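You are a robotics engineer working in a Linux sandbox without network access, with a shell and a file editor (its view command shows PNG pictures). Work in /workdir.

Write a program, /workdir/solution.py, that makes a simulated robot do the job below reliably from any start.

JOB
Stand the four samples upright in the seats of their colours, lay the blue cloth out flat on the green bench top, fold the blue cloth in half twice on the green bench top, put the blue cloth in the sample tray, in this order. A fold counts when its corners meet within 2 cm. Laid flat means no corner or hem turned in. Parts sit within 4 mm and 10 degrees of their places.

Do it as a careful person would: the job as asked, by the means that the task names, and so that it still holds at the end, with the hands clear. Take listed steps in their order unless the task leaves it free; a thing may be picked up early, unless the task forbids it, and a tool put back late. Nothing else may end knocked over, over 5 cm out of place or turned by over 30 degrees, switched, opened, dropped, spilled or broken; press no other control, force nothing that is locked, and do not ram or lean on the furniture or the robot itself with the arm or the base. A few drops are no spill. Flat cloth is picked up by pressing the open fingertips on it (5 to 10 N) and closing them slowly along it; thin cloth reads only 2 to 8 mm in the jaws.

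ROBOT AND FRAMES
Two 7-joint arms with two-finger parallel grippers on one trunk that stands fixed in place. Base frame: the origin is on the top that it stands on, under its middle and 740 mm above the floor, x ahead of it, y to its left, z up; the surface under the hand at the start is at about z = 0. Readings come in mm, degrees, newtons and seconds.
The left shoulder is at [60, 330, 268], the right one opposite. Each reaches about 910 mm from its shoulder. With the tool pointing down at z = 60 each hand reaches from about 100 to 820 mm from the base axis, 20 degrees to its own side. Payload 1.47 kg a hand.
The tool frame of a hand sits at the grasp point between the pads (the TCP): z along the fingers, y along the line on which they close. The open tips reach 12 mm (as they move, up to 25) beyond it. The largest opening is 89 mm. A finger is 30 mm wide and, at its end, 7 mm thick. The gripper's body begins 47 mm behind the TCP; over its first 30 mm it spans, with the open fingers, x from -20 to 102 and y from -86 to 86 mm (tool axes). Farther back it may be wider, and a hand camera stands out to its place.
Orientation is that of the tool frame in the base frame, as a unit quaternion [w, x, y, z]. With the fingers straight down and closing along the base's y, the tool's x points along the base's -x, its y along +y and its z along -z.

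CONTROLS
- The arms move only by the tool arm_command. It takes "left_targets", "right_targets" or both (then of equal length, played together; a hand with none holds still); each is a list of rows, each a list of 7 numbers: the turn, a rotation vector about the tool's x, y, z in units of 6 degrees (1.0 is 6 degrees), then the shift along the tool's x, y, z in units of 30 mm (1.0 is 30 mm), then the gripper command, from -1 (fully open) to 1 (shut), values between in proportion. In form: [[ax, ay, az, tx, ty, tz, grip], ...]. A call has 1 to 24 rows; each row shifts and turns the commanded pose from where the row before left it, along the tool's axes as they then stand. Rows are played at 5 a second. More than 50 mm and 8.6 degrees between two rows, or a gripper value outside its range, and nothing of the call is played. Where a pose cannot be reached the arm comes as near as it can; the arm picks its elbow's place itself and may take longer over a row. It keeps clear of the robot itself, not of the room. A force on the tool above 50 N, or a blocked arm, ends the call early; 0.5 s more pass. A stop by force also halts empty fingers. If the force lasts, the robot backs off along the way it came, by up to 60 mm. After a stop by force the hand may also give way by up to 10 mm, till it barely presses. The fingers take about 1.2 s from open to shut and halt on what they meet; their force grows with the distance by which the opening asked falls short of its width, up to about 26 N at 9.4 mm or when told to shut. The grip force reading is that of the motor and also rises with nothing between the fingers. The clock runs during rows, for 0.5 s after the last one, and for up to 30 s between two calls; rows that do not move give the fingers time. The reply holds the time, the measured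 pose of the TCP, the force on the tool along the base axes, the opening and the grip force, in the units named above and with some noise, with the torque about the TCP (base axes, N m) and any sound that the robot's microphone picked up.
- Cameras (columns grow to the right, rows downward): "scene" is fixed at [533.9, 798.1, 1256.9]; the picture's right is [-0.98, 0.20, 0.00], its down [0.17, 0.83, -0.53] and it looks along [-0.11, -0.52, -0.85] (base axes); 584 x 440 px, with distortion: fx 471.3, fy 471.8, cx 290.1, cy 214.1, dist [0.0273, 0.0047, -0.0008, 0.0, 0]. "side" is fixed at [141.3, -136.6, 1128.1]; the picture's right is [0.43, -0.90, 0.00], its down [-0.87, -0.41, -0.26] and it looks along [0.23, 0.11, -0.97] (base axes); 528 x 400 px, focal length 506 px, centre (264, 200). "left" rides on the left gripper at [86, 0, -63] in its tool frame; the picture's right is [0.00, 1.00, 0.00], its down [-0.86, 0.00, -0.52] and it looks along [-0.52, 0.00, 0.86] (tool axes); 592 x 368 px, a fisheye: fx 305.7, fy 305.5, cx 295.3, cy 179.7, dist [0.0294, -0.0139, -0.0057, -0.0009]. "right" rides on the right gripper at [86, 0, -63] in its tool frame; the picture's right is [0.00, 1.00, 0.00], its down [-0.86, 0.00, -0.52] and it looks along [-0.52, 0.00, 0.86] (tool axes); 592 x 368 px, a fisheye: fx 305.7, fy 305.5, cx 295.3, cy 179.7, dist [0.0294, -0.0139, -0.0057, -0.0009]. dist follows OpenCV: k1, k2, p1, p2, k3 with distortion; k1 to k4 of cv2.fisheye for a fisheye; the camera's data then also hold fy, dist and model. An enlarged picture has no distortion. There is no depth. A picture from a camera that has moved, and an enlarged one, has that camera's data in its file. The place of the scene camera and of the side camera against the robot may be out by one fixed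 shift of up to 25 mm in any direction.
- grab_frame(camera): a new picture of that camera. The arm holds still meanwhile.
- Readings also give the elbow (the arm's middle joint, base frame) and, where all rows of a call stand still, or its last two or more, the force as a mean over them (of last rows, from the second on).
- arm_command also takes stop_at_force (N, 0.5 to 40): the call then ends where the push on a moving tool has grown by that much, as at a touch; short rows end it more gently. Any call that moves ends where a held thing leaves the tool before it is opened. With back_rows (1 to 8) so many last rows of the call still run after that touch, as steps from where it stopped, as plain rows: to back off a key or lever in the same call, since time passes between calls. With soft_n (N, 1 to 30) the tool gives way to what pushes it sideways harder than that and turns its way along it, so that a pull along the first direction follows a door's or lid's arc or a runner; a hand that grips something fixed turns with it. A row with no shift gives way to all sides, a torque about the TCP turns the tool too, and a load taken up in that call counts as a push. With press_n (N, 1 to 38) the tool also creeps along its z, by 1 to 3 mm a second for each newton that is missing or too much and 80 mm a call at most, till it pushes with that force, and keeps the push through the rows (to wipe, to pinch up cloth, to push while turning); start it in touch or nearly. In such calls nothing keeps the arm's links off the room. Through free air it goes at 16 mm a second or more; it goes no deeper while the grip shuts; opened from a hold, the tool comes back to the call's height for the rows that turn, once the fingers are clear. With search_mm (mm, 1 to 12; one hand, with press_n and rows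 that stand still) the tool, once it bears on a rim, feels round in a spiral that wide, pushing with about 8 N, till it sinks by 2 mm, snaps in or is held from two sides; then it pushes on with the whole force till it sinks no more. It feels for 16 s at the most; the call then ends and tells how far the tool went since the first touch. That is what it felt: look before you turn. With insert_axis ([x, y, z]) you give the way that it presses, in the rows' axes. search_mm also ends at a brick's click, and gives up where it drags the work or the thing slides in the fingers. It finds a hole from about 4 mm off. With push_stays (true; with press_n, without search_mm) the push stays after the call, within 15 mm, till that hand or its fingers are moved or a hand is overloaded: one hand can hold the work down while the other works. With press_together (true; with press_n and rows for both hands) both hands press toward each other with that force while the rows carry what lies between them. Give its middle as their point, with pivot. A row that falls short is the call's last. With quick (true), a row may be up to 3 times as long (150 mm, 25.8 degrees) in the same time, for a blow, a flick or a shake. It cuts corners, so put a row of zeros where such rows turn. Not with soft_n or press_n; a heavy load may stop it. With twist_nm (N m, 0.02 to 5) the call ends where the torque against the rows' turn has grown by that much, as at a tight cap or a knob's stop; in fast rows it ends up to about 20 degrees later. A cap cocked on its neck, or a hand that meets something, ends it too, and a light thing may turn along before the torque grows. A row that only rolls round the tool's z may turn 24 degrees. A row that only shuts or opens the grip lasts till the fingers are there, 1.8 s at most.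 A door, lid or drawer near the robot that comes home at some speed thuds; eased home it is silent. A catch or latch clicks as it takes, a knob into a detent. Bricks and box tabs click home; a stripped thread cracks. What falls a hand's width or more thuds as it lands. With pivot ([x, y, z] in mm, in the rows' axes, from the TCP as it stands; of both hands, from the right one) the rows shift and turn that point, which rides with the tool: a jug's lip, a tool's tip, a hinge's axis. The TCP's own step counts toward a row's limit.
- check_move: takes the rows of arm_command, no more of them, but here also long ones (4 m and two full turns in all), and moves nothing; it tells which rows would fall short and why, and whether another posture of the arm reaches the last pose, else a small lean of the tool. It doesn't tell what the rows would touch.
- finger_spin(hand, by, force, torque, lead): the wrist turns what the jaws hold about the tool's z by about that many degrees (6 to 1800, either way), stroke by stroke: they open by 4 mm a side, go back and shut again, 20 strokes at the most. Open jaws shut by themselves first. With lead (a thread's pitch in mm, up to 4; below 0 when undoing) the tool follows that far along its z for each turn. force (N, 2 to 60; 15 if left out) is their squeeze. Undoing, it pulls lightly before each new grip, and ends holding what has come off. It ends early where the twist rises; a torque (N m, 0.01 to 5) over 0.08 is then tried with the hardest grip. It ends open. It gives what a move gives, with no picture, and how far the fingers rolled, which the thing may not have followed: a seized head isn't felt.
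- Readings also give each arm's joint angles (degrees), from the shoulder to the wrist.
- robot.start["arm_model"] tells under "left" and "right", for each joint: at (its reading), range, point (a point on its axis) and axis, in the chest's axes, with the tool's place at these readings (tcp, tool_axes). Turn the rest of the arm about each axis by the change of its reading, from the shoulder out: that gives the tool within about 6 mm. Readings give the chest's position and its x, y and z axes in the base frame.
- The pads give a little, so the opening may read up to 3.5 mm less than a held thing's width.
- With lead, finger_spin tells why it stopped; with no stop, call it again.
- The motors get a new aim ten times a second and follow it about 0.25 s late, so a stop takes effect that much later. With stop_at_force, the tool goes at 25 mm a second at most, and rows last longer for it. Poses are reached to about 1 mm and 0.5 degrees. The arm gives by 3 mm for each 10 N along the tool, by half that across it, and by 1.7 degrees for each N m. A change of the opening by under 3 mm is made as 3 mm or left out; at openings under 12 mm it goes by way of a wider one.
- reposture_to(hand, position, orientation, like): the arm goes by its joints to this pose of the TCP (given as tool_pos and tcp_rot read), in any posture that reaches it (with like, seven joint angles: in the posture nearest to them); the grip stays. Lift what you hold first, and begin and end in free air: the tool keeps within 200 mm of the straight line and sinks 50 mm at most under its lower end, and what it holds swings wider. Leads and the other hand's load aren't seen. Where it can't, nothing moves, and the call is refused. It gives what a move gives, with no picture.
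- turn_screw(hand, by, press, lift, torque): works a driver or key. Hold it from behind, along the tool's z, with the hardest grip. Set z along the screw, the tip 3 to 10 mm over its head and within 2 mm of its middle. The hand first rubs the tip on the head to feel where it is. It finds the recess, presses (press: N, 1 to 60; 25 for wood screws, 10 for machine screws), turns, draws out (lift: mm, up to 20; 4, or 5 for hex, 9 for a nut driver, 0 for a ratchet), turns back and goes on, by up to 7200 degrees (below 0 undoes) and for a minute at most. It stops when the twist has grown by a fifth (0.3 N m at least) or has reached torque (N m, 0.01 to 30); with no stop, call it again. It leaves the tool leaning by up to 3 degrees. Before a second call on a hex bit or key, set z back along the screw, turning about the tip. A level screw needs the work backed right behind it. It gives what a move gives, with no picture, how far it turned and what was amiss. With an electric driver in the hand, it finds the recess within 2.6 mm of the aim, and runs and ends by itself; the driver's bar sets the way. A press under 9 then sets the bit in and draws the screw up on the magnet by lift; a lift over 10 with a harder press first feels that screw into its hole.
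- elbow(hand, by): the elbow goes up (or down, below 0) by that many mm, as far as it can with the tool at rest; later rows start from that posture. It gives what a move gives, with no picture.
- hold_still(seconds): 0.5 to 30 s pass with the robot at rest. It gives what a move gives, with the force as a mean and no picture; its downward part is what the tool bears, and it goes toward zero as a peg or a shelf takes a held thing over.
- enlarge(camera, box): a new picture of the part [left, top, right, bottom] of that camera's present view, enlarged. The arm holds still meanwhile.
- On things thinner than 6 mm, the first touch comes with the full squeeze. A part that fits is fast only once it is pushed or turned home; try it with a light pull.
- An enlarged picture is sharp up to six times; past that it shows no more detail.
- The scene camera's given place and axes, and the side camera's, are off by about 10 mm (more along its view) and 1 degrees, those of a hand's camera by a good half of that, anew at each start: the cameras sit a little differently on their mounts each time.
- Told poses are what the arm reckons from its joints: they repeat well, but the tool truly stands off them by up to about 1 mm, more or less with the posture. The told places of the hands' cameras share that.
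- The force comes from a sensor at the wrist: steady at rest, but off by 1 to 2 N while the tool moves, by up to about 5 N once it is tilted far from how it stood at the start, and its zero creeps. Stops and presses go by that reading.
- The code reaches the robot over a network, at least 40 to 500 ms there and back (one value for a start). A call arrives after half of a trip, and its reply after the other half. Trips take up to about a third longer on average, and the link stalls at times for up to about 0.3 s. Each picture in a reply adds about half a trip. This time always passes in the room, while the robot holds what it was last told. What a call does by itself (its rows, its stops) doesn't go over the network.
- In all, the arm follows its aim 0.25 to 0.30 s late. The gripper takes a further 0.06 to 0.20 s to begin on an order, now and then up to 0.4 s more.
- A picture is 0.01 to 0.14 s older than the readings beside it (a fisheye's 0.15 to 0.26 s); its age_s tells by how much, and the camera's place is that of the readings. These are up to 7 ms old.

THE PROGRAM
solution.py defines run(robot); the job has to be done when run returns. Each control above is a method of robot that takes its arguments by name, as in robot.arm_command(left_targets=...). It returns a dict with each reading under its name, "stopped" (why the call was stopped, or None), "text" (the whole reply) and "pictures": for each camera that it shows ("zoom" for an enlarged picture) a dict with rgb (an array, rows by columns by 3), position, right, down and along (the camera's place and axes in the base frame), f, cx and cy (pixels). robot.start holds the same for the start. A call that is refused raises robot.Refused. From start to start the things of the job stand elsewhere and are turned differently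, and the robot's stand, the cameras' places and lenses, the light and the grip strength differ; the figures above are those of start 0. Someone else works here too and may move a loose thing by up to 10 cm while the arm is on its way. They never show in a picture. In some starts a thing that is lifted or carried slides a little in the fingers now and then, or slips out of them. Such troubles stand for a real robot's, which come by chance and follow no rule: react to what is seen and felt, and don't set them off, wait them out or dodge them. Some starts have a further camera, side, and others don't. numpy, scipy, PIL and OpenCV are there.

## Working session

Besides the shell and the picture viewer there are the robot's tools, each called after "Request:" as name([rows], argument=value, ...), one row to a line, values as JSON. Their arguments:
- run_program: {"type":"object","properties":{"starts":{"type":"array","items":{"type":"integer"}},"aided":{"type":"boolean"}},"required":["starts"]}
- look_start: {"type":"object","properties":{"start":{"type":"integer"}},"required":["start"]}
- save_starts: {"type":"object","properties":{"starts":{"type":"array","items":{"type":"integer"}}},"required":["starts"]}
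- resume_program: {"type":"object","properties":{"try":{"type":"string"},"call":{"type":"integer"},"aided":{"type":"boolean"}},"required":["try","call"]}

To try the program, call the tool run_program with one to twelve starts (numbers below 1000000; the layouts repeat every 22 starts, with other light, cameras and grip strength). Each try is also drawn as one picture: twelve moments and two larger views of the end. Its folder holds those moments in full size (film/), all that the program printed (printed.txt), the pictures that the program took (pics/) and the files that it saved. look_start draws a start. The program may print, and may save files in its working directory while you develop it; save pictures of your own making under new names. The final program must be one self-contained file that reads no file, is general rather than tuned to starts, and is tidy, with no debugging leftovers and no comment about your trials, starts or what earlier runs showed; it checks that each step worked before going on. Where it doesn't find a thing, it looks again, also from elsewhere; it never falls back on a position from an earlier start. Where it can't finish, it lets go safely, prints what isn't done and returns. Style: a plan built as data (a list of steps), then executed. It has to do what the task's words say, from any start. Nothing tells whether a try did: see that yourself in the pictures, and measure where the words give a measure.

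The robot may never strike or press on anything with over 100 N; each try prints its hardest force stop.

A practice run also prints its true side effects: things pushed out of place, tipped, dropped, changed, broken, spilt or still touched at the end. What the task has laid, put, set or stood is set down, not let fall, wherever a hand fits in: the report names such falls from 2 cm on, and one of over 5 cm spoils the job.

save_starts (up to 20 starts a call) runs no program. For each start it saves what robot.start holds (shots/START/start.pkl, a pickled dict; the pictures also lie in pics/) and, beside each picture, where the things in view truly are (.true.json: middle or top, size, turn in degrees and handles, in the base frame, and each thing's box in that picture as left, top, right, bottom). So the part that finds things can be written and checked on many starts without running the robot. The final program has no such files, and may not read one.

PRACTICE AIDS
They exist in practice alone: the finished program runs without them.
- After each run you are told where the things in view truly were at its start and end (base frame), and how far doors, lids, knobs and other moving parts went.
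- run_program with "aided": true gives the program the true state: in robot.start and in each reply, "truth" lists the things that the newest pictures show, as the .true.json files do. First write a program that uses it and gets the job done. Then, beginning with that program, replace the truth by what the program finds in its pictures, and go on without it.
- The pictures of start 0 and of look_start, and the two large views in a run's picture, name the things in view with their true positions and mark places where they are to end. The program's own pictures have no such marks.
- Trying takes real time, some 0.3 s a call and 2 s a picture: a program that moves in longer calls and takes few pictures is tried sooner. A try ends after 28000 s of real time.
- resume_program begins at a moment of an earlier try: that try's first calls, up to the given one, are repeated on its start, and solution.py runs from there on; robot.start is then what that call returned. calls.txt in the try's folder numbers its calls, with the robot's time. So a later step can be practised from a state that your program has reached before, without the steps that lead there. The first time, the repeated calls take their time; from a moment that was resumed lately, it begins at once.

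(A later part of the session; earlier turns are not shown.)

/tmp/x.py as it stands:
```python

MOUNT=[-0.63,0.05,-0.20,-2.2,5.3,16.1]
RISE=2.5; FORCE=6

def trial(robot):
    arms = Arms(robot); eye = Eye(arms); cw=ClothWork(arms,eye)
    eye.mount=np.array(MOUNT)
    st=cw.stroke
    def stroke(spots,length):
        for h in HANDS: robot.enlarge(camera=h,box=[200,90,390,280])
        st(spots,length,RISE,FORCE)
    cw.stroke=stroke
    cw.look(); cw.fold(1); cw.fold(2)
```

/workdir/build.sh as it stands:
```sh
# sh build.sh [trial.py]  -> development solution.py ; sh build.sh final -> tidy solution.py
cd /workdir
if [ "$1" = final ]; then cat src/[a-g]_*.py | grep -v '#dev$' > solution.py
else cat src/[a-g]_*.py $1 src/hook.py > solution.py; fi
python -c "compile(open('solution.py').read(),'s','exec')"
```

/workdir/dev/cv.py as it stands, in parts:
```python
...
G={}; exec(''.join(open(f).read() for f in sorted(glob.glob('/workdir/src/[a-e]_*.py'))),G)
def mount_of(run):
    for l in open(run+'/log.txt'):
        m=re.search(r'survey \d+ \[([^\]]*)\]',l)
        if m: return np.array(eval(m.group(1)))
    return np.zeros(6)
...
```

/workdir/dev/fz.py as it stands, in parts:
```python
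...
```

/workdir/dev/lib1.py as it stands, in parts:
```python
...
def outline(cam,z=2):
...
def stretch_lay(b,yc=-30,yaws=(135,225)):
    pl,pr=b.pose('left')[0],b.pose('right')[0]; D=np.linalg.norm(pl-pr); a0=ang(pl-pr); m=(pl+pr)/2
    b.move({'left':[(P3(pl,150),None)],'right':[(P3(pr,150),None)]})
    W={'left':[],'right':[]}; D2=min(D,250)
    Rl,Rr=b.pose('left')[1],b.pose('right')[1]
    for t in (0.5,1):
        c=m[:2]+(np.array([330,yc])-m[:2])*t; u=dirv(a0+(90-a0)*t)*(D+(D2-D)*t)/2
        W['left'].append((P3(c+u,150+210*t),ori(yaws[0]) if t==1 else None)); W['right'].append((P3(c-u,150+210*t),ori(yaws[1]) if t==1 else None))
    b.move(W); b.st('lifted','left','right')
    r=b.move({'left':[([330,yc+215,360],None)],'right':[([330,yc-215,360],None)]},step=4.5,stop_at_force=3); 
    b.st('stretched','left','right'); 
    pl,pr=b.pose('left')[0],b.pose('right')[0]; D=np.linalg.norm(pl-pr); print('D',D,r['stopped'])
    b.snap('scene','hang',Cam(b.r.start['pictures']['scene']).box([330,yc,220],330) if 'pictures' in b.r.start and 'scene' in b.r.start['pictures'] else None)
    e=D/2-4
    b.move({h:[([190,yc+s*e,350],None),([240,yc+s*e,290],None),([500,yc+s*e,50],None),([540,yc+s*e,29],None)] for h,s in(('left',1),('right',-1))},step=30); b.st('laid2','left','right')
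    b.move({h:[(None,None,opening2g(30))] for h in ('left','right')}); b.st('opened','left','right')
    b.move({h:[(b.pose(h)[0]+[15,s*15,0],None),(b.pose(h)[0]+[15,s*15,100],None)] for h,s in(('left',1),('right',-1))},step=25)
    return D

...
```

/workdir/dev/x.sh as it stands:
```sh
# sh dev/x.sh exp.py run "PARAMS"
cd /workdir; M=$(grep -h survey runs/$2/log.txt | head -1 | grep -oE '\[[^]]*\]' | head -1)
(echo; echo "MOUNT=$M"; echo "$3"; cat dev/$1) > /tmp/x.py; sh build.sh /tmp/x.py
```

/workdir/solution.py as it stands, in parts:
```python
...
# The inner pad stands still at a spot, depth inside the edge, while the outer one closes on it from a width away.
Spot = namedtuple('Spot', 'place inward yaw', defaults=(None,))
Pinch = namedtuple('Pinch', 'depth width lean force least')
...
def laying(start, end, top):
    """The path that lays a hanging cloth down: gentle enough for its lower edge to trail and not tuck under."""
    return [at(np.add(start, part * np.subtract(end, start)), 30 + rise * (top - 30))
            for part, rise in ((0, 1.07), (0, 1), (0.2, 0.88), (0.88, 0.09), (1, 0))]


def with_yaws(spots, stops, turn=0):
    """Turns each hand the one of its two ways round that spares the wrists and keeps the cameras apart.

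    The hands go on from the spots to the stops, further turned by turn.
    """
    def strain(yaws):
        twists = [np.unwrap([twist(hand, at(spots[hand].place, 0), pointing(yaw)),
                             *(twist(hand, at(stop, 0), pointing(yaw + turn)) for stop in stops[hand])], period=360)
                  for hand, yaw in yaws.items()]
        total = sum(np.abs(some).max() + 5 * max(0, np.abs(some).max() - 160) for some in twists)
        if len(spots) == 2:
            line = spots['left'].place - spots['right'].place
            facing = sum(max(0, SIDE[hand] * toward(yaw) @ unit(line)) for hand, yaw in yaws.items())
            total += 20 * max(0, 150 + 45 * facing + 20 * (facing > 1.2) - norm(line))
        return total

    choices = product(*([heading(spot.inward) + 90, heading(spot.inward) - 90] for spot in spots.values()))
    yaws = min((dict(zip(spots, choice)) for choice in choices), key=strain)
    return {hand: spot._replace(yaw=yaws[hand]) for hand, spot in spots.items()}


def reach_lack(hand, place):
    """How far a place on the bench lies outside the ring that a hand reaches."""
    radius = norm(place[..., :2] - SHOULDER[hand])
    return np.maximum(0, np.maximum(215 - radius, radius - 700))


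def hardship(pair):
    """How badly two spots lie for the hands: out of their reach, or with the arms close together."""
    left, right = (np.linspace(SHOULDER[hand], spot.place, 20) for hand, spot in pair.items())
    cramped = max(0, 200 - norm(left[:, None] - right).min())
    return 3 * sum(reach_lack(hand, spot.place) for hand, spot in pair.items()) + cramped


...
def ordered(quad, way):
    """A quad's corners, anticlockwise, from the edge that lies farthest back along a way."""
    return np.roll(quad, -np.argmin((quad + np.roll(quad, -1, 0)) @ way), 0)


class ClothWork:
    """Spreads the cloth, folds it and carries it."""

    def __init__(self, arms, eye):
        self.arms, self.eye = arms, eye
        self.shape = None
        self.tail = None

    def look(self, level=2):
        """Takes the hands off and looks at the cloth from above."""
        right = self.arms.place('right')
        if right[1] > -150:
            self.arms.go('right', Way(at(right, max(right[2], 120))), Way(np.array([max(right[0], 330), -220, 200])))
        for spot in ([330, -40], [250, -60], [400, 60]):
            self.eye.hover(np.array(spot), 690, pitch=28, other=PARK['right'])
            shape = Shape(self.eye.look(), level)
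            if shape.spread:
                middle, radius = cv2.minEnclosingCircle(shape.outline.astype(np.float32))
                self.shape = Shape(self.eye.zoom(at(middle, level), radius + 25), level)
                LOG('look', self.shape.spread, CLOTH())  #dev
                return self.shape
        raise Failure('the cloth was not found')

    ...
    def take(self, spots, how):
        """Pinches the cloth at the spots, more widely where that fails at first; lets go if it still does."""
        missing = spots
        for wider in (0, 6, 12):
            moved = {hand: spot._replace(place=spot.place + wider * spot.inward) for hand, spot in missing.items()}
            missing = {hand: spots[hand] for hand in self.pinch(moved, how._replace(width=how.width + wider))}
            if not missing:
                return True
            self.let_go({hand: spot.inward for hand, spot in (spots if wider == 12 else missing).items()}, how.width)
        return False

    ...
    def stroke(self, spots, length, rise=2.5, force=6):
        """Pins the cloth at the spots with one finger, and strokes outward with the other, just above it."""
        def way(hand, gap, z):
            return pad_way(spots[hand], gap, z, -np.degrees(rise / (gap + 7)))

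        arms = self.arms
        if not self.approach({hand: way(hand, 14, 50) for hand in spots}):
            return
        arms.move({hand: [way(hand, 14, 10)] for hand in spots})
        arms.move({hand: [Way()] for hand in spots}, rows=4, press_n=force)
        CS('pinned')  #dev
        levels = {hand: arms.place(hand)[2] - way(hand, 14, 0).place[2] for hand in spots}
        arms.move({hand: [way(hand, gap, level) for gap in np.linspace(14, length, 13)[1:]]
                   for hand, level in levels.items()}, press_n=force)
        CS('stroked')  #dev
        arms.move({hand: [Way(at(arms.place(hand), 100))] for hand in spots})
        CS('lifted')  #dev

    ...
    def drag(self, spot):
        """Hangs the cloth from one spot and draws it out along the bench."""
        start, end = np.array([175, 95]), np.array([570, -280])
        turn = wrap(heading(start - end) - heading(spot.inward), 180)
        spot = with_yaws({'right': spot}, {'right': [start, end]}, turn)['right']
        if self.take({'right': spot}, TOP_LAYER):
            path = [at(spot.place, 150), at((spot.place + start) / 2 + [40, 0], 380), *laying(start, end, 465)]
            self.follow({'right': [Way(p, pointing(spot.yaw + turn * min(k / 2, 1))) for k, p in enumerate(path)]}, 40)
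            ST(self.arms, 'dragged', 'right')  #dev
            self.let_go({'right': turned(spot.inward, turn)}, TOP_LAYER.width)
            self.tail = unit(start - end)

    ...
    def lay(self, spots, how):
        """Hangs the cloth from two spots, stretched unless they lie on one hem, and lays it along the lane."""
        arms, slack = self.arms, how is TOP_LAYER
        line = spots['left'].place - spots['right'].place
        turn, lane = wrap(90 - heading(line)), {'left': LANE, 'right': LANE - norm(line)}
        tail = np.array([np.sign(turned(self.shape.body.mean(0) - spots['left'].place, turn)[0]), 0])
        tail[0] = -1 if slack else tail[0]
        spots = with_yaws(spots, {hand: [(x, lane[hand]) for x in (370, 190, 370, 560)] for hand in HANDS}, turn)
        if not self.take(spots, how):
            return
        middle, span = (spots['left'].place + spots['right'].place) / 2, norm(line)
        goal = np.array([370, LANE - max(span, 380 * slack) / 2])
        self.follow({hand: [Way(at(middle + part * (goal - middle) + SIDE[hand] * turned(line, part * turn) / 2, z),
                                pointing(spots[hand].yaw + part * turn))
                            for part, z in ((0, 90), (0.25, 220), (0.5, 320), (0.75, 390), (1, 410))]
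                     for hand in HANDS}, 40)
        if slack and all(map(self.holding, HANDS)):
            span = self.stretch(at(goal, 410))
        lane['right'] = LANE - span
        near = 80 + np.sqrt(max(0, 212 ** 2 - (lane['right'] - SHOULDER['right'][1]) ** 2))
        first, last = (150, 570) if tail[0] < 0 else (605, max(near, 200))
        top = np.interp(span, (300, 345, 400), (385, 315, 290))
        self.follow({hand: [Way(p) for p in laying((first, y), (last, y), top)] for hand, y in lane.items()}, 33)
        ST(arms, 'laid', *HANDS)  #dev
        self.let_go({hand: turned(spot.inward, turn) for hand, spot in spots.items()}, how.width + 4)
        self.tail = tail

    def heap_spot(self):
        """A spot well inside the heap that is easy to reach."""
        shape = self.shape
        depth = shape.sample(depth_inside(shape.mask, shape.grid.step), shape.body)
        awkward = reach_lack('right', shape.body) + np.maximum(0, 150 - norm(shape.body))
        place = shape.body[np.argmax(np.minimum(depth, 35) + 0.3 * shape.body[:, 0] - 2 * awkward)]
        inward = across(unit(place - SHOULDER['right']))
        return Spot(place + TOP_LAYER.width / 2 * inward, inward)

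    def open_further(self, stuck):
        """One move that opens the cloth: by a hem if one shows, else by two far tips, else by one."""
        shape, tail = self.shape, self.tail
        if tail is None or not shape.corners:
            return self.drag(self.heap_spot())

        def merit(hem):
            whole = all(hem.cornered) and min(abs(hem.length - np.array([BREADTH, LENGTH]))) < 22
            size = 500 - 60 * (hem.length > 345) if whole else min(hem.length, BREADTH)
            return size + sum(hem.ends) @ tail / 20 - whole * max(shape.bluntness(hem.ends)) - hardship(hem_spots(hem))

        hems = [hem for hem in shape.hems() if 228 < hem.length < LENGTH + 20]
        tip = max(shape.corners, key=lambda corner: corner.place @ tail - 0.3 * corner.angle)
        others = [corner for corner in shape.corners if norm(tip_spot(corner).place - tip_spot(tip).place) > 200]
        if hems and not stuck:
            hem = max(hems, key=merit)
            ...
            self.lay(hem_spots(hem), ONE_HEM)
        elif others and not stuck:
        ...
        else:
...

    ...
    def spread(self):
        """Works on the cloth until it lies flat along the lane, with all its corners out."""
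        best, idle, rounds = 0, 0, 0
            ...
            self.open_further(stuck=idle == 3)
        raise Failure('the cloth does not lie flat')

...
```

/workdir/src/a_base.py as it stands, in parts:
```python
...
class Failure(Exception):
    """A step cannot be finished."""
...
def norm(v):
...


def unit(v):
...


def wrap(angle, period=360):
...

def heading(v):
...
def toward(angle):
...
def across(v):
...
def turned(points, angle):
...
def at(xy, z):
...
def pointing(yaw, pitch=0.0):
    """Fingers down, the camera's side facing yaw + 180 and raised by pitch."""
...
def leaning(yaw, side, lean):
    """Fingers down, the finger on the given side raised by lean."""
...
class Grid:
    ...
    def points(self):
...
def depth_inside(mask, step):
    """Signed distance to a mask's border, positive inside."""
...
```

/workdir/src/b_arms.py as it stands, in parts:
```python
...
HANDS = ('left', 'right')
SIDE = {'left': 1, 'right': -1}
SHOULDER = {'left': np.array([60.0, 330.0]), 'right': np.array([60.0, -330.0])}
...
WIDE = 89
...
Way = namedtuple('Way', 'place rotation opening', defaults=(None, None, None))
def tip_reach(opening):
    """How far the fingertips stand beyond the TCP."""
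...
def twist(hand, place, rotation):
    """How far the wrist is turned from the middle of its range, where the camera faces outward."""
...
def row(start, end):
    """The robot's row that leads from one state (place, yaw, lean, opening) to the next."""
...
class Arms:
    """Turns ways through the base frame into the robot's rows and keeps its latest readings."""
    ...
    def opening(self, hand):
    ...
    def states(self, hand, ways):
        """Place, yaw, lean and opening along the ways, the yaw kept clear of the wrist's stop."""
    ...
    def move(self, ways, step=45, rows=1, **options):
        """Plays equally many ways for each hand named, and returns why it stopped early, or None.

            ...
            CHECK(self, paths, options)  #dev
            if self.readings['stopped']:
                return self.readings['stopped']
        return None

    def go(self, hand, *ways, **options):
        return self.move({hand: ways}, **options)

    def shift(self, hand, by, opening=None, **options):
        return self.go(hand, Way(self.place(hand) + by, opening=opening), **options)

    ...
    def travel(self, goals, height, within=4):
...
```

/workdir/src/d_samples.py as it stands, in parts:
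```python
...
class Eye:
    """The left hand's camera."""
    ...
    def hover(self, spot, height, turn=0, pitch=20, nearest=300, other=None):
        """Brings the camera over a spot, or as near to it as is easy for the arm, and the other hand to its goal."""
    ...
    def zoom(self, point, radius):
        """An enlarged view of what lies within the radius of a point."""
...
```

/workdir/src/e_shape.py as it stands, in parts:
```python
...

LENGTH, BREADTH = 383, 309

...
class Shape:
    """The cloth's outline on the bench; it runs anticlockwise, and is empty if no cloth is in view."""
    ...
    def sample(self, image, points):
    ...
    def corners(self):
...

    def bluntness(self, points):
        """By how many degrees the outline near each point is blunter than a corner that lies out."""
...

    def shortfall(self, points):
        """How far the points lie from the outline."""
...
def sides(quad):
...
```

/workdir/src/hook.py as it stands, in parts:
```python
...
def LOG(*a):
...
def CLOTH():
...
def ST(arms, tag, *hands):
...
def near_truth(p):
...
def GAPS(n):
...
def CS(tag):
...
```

```bash
cd /workdir && cp src/f_cloth.py dev/f_cloth_old.txt && python - <<'E'
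s=open('src/b_arms.py').read()
s=s.replace('''            if self.readings['stopped']:
                return self.readings['stopped']
        return None
''','''            if self.readings['stopped']:
                return self.readings['stopped']
        return None

    def arrives(self, ways, step=45, within=6):
        """Plays ways, and tells whether the hands came to their ends."""
        return not self.move(ways, step) and all(norm(self.place(hand) - some[-1].place) < within
                                                 for hand, some in ways.items())
''')
open('src/b_arms.py','w').write(s)
s=open('src/e_shape.py').read()
s=s.replace("LENGTH, BREADTH = 383, 309","LENGTH, BREADTH = 386, 310")
s=s.replace('''    def bluntness(self''','''    def tips(self, quad):
        """The outline's outermost points at a quad's corners."""
        outward = [unit(unit(quad[k] - quad[k - 1]) + unit(quad[k] - quad[k - 3])) for k in range(4)]
        return np.array([self.outline[np.argmax(self.outline @ way)] + 2 * way for way in outward])

    def bluntness(self''')
s=s.replace("- 122)","- 127)")
open('src/e_shape.py','w').write(s)
E
cat > src/f_cloth.py <<'E'


# ---------------------------------------------------------------- handling the cloth

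PARK = {hand: Way(np.array([300, 480 * side, 330]), pointing(180 + 30 * side), WIDE) for hand, side in SIDE.items()}
LANE = 120
MOVES = 12

# The fingers close at a spot; inward is the side on which the cloth is to trail.
Spot = namedtuple('Spot', 'place inward yaw', defaults=(None,))
# how far inside the edge; the opening at first and the inner pad's share of it; lean; press; least thickness
Pinch = namedtuple('Pinch', 'depth width share lean force least')
TIP = Pinch(48, 42, 0, (0, 0), 7, 1.2)
MIDDLE = Pinch(0, 42, 0.5, (0, 0), 7, 1.2)
ONE_HEM = Pinch(33, 37, 0, (0, 0), 6, 1.2)
TWO_HEMS = Pinch(48, 56, 0, (3, 6), 8, 2.7)
FOUR_HEMS = Pinch(58, 66, 0, (5, 8), 9, 4.9)


def pad_way(spot, opening, z, lean=0, share=0):
    """The hand at a spot with its fingertips at the level z; share is the inner pad's part of the opening."""
    rotation = leaning(spot.yaw, spot.inward, lean)
    middle = at(spot.place + spot.inward * opening * (share - 0.5), z)
    return Way(middle - rotation[:, 2] * tip_reach(opening), rotation, opening)


def middle_of(spots):
    return np.mean([spot.place for spot in spots.values()], 0)


def moved(spots, place, turn):
    """The spots, turned about their middle and with that at a place."""
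    return {hand: Spot(place[:2] + turned(spot.place - middle_of(spots), turn), turned(spot.inward, turn), spot.yaw + turn)
            for hand, spot in spots.items()}


def ways_along(spots, path):
    """The hands' ways that take the spots along a path of places and turns."""
    steps = [(moved(spots, place, turn), place[2]) for place, turn in path]
    return {hand: [Way(at(some[hand].place, z), pointing(some[hand].yaw)) for some, z in steps] for hand in spots}


def lifting(spots, place, turn):
    """The path on which the cloth is lifted, turned and brought to a place."""
    start = middle_of(spots)
    return [(at(start + part * (place[:2] - start), rise * place[2]), part * turn)
            for part, rise in ((0, 0.3), (0.25, 0.6), (0.5, 0.82), (0.75, 0.96), (1, 1))]


def laying(start, end, top, turn):
    """The path that lays a hanging cloth down: gentle enough for its lower edge to trail and not tuck under."""
    return [(at(np.add(start, part * np.subtract(end, start)), 30 + rise * (top - 30)), turn)
            for part, rise in ((0, 1.07), (0, 1), (0.2, 0.88), (0.88, 0.09), (1, 0))]


def with_yaws(spots, path=()):
    """Turns each hand the one of its two ways round that spares the wrists and keeps the cameras apart."""
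    def strain(choice):
        ways = ways_along(choice, [(at(middle_of(spots), 0), 0), *path])
        twists = [np.abs(np.unwrap([twist(hand, *way[:2]) for way in ways[hand]], period=360)).max() for hand in spots]
        total = sum(most + 5 * max(0, most - 160) for most in twists)
        if len(spots) == 2:
            line = spots['left'].place - spots['right'].place
            facing = sum(max(0, SIDE[hand] * toward(spot.yaw) @ unit(line)) for hand, spot in choice.items())
            total += 20 * max(0, 150 + 45 * facing + 20 * (facing > 1.2) - norm(line))
        return total

    options = ([spot._replace(yaw=heading(spot.inward) + side) for side in (90, -90)] for spot in spots.values())
    return min((dict(zip(spots, choice)) for choice in product(*options)), key=strain)


def reach_lack(hand, place):
    """How far a place on the bench lies outside the ring that a hand reaches."""
    radius = norm(place[..., :2] - SHOULDER[hand])
    return np.maximum(0, np.maximum(215 - radius, radius - 685))


def hardship(pair):
    """How badly two spots lie for the hands: out of their reach, or with the arms close together."""
    left, right = (np.linspace(SHOULDER[hand], spot.place, 20) for hand, spot in pair.items())
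    cramped = max(0, 200 - norm(left[:, None] - right).min())
    return 3 * sum(reach_lack(hand, spot.place) for hand, spot in pair.items()) + cramped


def share_out(*spots):
    return min((dict(zip(HANDS, pair)) for pair in (spots, spots[::-1])), key=hardship)


def tip_spot(corner):
    return Spot(corner.place + TIP.depth * corner.inward, corner.inward)


def hem_spots(hem):
    along = unit(hem.ends[1] - hem.ends[0])
    spots = []
    for end, cornered, sense in zip(hem.ends, hem.cornered, (1, -1)):
        place = end + sense * along * (16 if cornered else 20)
        bow = (hem.points[norm(hem.points - place).argmin()] - place) @ across(along) * (not cornered)
        spots.append(Spot(place + (ONE_HEM.depth + bow) * across(along), across(along)))
    return share_out(*spots)


def ordered(quad, way):
    """A quad's corners, anticlockwise, from the edge that lies farthest back along a way."""
    return np.roll(quad, -np.argmin((quad + np.roll(quad, -1, 0)) @ way), 0)


class ClothWork:
    """Spreads the cloth, folds it and carries it."""

    def __init__(self, arms, eye):
        self.arms, self.eye = arms, eye
        self.shape = None
        self.tail = None

    def look(self, level=2):
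        """Takes the hands off and looks at the cloth from above."""
        right = self.arms.place('right')
        if right[1] > -150:
            self.arms.go('right', Way(at(right, max(right[2], 120))), Way(np.array([max(right[0], 330), -220, 200])))
        for spot in ([330, -40], [250, -60], [400, 60]):
            self.eye.hover(np.array(spot), 690, pitch=28, other=PARK['right'])
            shape = Shape(self.eye.look(), level)
            if shape.spread:
                middle, radius = cv2.minEnclosingCircle(shape.outline.astype(np.float32))
                self.shape = Shape(self.eye.zoom(at(middle, level), radius + 25), level)
                LOG('look', self.shape.spread, CLOTH())  #dev
                return self.shape
        raise Failure('the cloth was not found')

    def holding(self, hand):
        return TIP.least <= self.arms.opening(hand) < 10

    def touch(self, pose, force):
        """Sets the fingertips on the cloth, with an idle hand out of the way: whether that went as planned.

        pose gives the hands' ways for a level of the fingertips.
        """
        arms, goals = self.arms, pose(70)
        idle = {hand: PARK[hand] for hand in HANDS if hand not in goals and not self.holding(hand)}
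        return (arms.travel(goals | idle, 95) < 6 and arms.arrives({hand: [way] for hand, way in pose(8).items()})
                and not arms.move({hand: [Way()] for hand in goals}, rows=4, press_n=force))

    def pinch(self, spots, how):
        """Presses the fingertips on the cloth and closes them."""
        def pose(z, part=0):
            lean = np.interp(part ** 2, (0, 1), how.lean)
            return {hand: pad_way(spot, how.width * (1 - part), z, lean, how.share) for hand, spot in spots.items()}

        arms = self.arms
        if self.touch(pose, how.force):
            steps = [pose(0, part) for part in np.linspace(0, 1, 7)[1:]]
            arms.move({hand: [step[hand]._replace(place=at(step[hand].place, arms.place(hand)[2])) for step in steps]
                       for hand in spots}, press_n=how.force)
            arms.move({hand: [Way()] for hand in spots})
            ST(arms, 'pinched', *spots)  #dev
            return True
        return False

    def take(self, spots, how):
        """Pinches the cloth at the spots, more widely where that fails at first; lets go if it still does."""
        missing = spots
        for wider in (0, 6, 12):
            deeper = wider * (how.share == 0)
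            trial = {hand: spot._replace(place=spot.place + deeper * spot.inward) for hand, spot in missing.items()}
            if not self.pinch(trial, how._replace(width=how.width + wider)):
                break
            missing = {hand: spots[hand] for hand in missing if not how.least <= self.arms.opening(hand) < 10}
            if not missing:
                return True
            self.let_go(missing, how)
        self.let_go(spots, how)
        return False

    def let_go(self, spots, how):
        """Opens the fingers the way they closed, and lifts the hands."""
        arms, width = self.arms, how.width + 4
        places = {hand: arms.place(hand) + at(spot.inward * width * (how.share - 0.5), 0) for hand, spot in spots.items()}
        arms.move({hand: [Way(place, opening=width)] for hand, place in places.items()}, rows=5)
        arms.move({hand: [Way(at(place, max(place[2], 100)))] for hand, place in places.items()})

    def stroke(self, spots, length, rise=2.5, force=6):
        """Pins the cloth at the spots with one finger, and strokes outward with the other, just above it."""
        def pose(z, gap=14):
            return {hand: pad_way(spot, gap, z, -np.degrees(rise / (gap + 7))) for hand, spot in spots.items()}

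        arms = self.arms
        if self.touch(pose, force):
            CS('pinned')  #dev
            levels = {hand: arms.place(hand)[2] - way.place[2] for hand, way in pose(0).items()}
            arms.move({hand: [pose(level, gap)[hand] for gap in np.linspace(14, length, 13)[1:]]
                       for hand, level in levels.items()}, press_n=force)
            CS('stroked')  #dev
        arms.move({hand: [Way(at(arms.place(hand), 100))] for hand in spots})

    def follow(self, spots, path, step):
        """Takes the held spots along a path, to its end even if the cloth slips out: where they then are."""
        ways = ways_along(spots, path)
        for _ in range(3):
            if not self.arms.move(ways, step):
                break
            ways = self.arms.ahead
        return moved(spots, *path[-1])

    def drag(self, spot):
        """Hangs the cloth from one spot and draws it out along the bench."""
        start, end = np.array([175, 95]), np.array([570, -280])
        turn = wrap(heading(start - end) - heading(spot.inward), 180)
        path = [(at(spot.place, 150), 0), (at((spot.place + start) / 2 + [40, 0], 380), turn / 2),
                *laying(start, end, 465, turn)]
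        spots = with_yaws({'right': spot}, path)
        if self.take(spots, TIP):
            self.let_go(self.follow(spots, path, 40), TIP)
            self.tail = unit(start - end)

    def stretch(self, spots):
        """Draws the hands apart until the cloth between them is taut: where the spots then are."""
        arms, y = self.arms, middle_of(spots)[1]
        if all(map(self.holding, HANDS)):
            arms.move({hand: [Way(arms.place(hand) * [1, 0, 1] + [0, y + SIDE[hand] * 230, 0])] for hand in HANDS},
                      step=5, stop_at_force=3)
            ST(arms, 'stretched', *HANDS)  #dev
        return {hand: spot._replace(place=arms.place(hand)[:2] - [0, SIDE[hand] * 3]) for hand, spot in spots.items()}

    def lay(self, spots, how):
        """Hangs the cloth from two spots, stretched unless they lie on one hem, and lays it along the lane."""
        line = spots['left'].place - spots['right'].place
        turn, span = wrap(90 - heading(line)), norm(line)
        depth, width = np.ptp(turned(self.shape.outline, turn), axis=0)
        forward = how is TIP or turned(spots['left'].inward, turn)[0] < 0
        path = lifting(spots, at([370, LANE - max(span, 380 * (how is TIP)) / 2], 410), turn)
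        spots = with_yaws(spots, path + laying((150, LANE - span / 2), (570, LANE - span / 2), 0, turn))
        if not self.take(spots, how):
            return
        spots = self.follow(spots, path, 40)
        if how is TIP:
            spots = self.stretch(spots)
            span = norm(spots['left'].place - spots['right'].place)
            top = np.interp(span, (300, 345, 400), (385, 315, 290))
        else:
            top = np.interp(span, (230, 350), (340, 315)) if width > depth else 385
        near = 80 + np.sqrt(max(120 ** 2, 212 ** 2 - (LANE - span - SHOULDER['right'][1]) ** 2))
        start, end = ((x, LANE - span / 2) for x in ((150, 570) if forward else (605, near)))
        LOG('  lay', forward, span, top)  #dev
        self.let_go(self.follow(spots, laying(start, end, top, 0), 33), how)
        self.tail = unit(np.subtract(start, end))

    def heap_spot(self):
        """A spot well inside the heap that is easy to reach."""
        shape = self.shape
        depth = shape.sample(depth_inside(shape.mask, shape.grid.step), shape.body)
        awkward = reach_lack('right', shape.body) + np.maximum(0, 150 - norm(shape.body))
        place = shape.body[np.argmax(np.minimum(depth, 35) + 0.3 * shape.body[:, 0] - 2 * awkward)]
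        inward = across(unit(place - SHOULDER['right']))
        return Spot(place + TIP.width / 2 * inward, inward)

    def open_further(self, stuck):
        """One move that opens the cloth: by a hem if one shows, else by two far tips, else by one."""
        shape, tail = self.shape, self.tail
        if tail is None or not shape.corners:
            return self.drag(self.heap_spot())

        def merit(hem):
            whole = all(hem.cornered) and min(abs(hem.length - np.array([BREADTH, LENGTH]))) < 22
            size = 500 - 60 * (hem.length > 345) if whole else min(hem.length, BREADTH)
            return size + sum(hem.ends) @ tail / 20 - whole * max(shape.bluntness(hem.ends)) - hardship(hem_spots(hem))

        hems = [hem for hem in shape.hems() if 228 < hem.length < LENGTH + 20]
        tip = max(shape.corners, key=lambda corner: corner.place @ tail - 0.3 * corner.angle)
        others = [corner for corner in shape.corners if norm(tip_spot(corner).place - tip_spot(tip).place) > 200]
        if hems and not stuck:
            hem = max(hems, key=merit)
            LOG('HEM', hem.length, hem.cornered, near_truth(hem.ends[0]), near_truth(hem.ends[1]))  #dev
            self.lay(hem_spots(hem), ONE_HEM)
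        elif others and not stuck:
            other = max(others, key=lambda corner: min(norm(corner.place - tip.place), 400) - corner.angle)
            LOG('ENDS', norm(other.place - tip.place), near_truth(tip.place), near_truth(other.place))  #dev
            self.lay(share_out(tip_spot(tip), tip_spot(other)), TIP)
        else:
            LOG('DRAG', near_truth(tip.place))  #dev
            self.drag(tip_spot(tip))

    def smooth_corner(self, quad, index):
        inward = unit(unit(quad[index - 1] - quad[index]) + unit(quad[index - 3] - quad[index]))
        hand = 'left' if quad[index][1] > quad[:, 1].mean() else 'right'
        self.stroke(with_yaws({hand: Spot(quad[index] + 62 * inward, inward)}), 78)

    def spread(self):
        """Works on the cloth until it lies flat along the lane, with all its corners out."""
        best, idle, rounds = 0, 0, 0
        for _ in range(MOVES):
            shape = self.look()
            if shape.spread > 0.9:
                quad = ordered(shape.quad(), (1, 0))
                lack, blunt = shape.shortfall(quad), shape.bluntness(quad)
                bow = shape.shortfall(np.linspace(quad, np.roll(quad, -1, 0), 12)[1:-1].reshape(-1, 2)).max()
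                LOG('quad', sides(quad), lack, blunt, bow, [near_truth(q) for q in quad], heading(quad[1] - quad[0]))  #dev
                square = max(abs(sides(quad) - [BREADTH, LENGTH] * 2)) < 10 and bow < 14 and max(lack) < 35
                if square and abs(heading(quad[0] - quad[1]) - 90) < 15:
                    rounds += 1
                    if not blunt.any() or rounds > 3 and max(lack[blunt > 0]) < 16:
                        return
                    if rounds % 2:
                        for index in np.flatnonzero(blunt):
                            self.smooth_corner(quad, index)
                        continue
            best, idle = (shape.spread, 0) if shape.spread > min(best + 0.03, 0.9) or idle == 3 else (best, idle + 1)
            self.open_further(stuck=idle == 3)
        raise Failure('the cloth does not lie flat')

    def fold_once(self, start=(300, 70), end=(484, -114)):
        """Lifts the cloth by the middles of its long hems, so that the halves hang together, and lays it down."""
        tips = self.shape.tips(ordered(self.shape.quad(), (1, 0)))
        ends = {'left': (tips[0] + tips[3]) / 2, 'right': (tips[1] + tips[2]) / 2}
        line = unit(ends['left'] - ends['right'])
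        spots = {hand: Spot(end - SIDE[hand] * 17 * line, across(line)) for hand, end in ends.items()}
        turn = wrap(heading(np.subtract(start, end)) - heading(across(line)), 180)
        path = [(at(middle_of(spots), 120), 0), (at(middle_of(spots), 215), 0), *laying(start, end, 208, turn)]
        spots = with_yaws(spots, path)
        if self.take(spots, MIDDLE):
            CS('taken')  #dev
            spots = self.follow(spots, path, 20)
            ST(self.arms, 'laid', *HANDS); CS('laid')  #dev
            self.let_go(spots, MIDDLE)
E
cat > dev/e26.py <<'E'

def trial(robot):
    arms = Arms(robot); eye = Eye(arms); cw=ClothWork(arms,eye)
    eye.mount=np.array(MOUNT)
    cw.look(); cw.fold_once(); s=cw.look(); q=s.quad(); LOG(sides(q),q,s.tips(q),GAPS(1))
    for L,R,yl,yr in (((199,102),(465,100),180,0),((199,102),(300,-480),180,150),((199,102),(465,100),180,180),((465,100),(199,102),180,0),((240,102),(510,100),180,180),((240,102),(510,100),0,180)):
        T={}
        for h,p,y in (('left',L,yl),('right',R,yr)):
            st=arms.states(h,[Way(at(p,200),pointing(y)),Way(at(p,95)),Way(at(p,30))]); T[h+'_targets']=[row(a,b) for a,b in zip(st,st[1:])]
        try: LOG(L,R,yl,yr,robot.check_move(**T)['text'][:400])
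        except robot.Refused as e: LOG('refused',e)
E
sh dev/x.sh e26.py 042_start3 ""
```

```text
(no output)
```

Request:
resume_program(try="042_start3", call=96, aided=true)

```text
start 3: the program ran to its end; ended at 253 s after 25 calls; force stops 0; side effects: none; picture: runs/044_start3/film.png
truly, at the start (base frame, mm): green handle middle [58.0, 554.0, 30.0], turned -161.0 degrees; red runner middle [31.0, 646.0, 20.0], turned -161.0 degrees; brass ferrule middle [114.0, 680.0, 27.0], turned -161.0 degrees; black end cap middle [141.0, 589.0, 16.0], turned -161.0 degrees; blue cloth middle [171.0, -41.0, 23.0], its own corners [[192.0, -47.0, 9.0], [187.0, -146.0, 29.0], [211.0, -95.0, 53.0], [71.0, 73.0, 2.0]], 23% lying open; green bench top top [295.0, 245.0, 0.0], turned -90.0 degrees; sample tray top [95.0, 599.0, 4.0], turned -161.0 degrees; sample tray middle [85.0, 627.0, 14.0], turned -161.0 degrees
truly, at the end (base frame, mm): green handle middle [58.0, 554.0, 30.0], turned -161.0 degrees; red runner middle [31.0, 646.0, 20.0], turned -161.0 degrees; brass ferrule middle [114.0, 680.0, 27.0], turned -161.0 degrees; black end cap middle [141.0, 589.0, 16.0], turned -161.0 degrees; blue cloth middle [425.0, -52.0, 2.0], its own corners [[470.0, 129.0, 8.0], [253.0, -93.0, 1.0], [245.0, -103.0, 1.0], [467.0, 117.0, 7.0]], 51% lying open; green bench top top [295.0, 245.0, 0.0], turned -90.0 degrees; sample tray top [95.0, 599.0, 4.0], turned -161.0 degrees
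```

```bash
cd /workdir && cat runs/044_start3/log.txt | cut -c1-450; sed -i 's/^def mount_of(run):/def mount_of(run):\n    if os.environ.get("M"): run="runs\/"+os.environ["M"]/' dev/cv.py; M=042_start3 python dev/fz.py 1 700 044_start3:$(grep look runs/044_start3/log.txt | tail -1 | grep -oE '^#[0-9]+' | tr -d '#')
```

```text
#5 look 1.01 (((208,150,1),(209,-156,1),(589,-172,1),(593,136,1)),0.97,13.0)
#10 pinched t231 ([402,125,26],[0,0,6],2.0) ([400,-148,26],[1,-1,7],2.0)
#10    taken [[226,153,1],[228,-160,1],[580,-173,1],[578,139,1]]
#12 laid t240 ([580,-17,31],[0,0,0],2.0) ([387,-211,31],[0,0,-1],2.0)
#12    laid [[471,129,8],[252,-93,1],[245,-103,1],[467,117,7]]
#19 look 0.52 (((470,129,8),(253,-93,1),(245,-103,1),(467,117,7)),0.51,15.0)
#19 [195,315,195,323] [[242,-102],[385,-235],[608,-12.6],[471,127]] [[247,-105],[386,-235],[609,-13.0],[476,128]] ([3.0,12.0,1.00],[8.0,10.0,0.00])
#20 (199,102) (465,100) 180 0 right hand would fall short: row 1, 2, 3 (row 1: the arm would meet the other arm; short by 54.0 mm and 13.0 degrees; another posture of the arm reaches the last pose)
#21 (199,102) (300,-480) 180 150 every row is in reach
#22 (199,102) (465,100) 180 180 every row is in reach
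#23 (465,100) (199,102) 180 0 right hand would fall short: row 1, 2, 3 (row 1: the arm would meet the robot's body; short by 101.0 mm and 25.0 degrees; another posture of the arm reaches the last pose)
#24 (240,102) (510,100) 180 180 every row is in reach
#25 (240,102) (510,100) 0 180 every row is in reach
#25 END real 106
044_start3:19 [[470, 129, 8], [253, -93, 1], [245, -103, 1], [467, 117, 7]] [[242, -102], [385, -235], [608, -13], [471, 127]]
```

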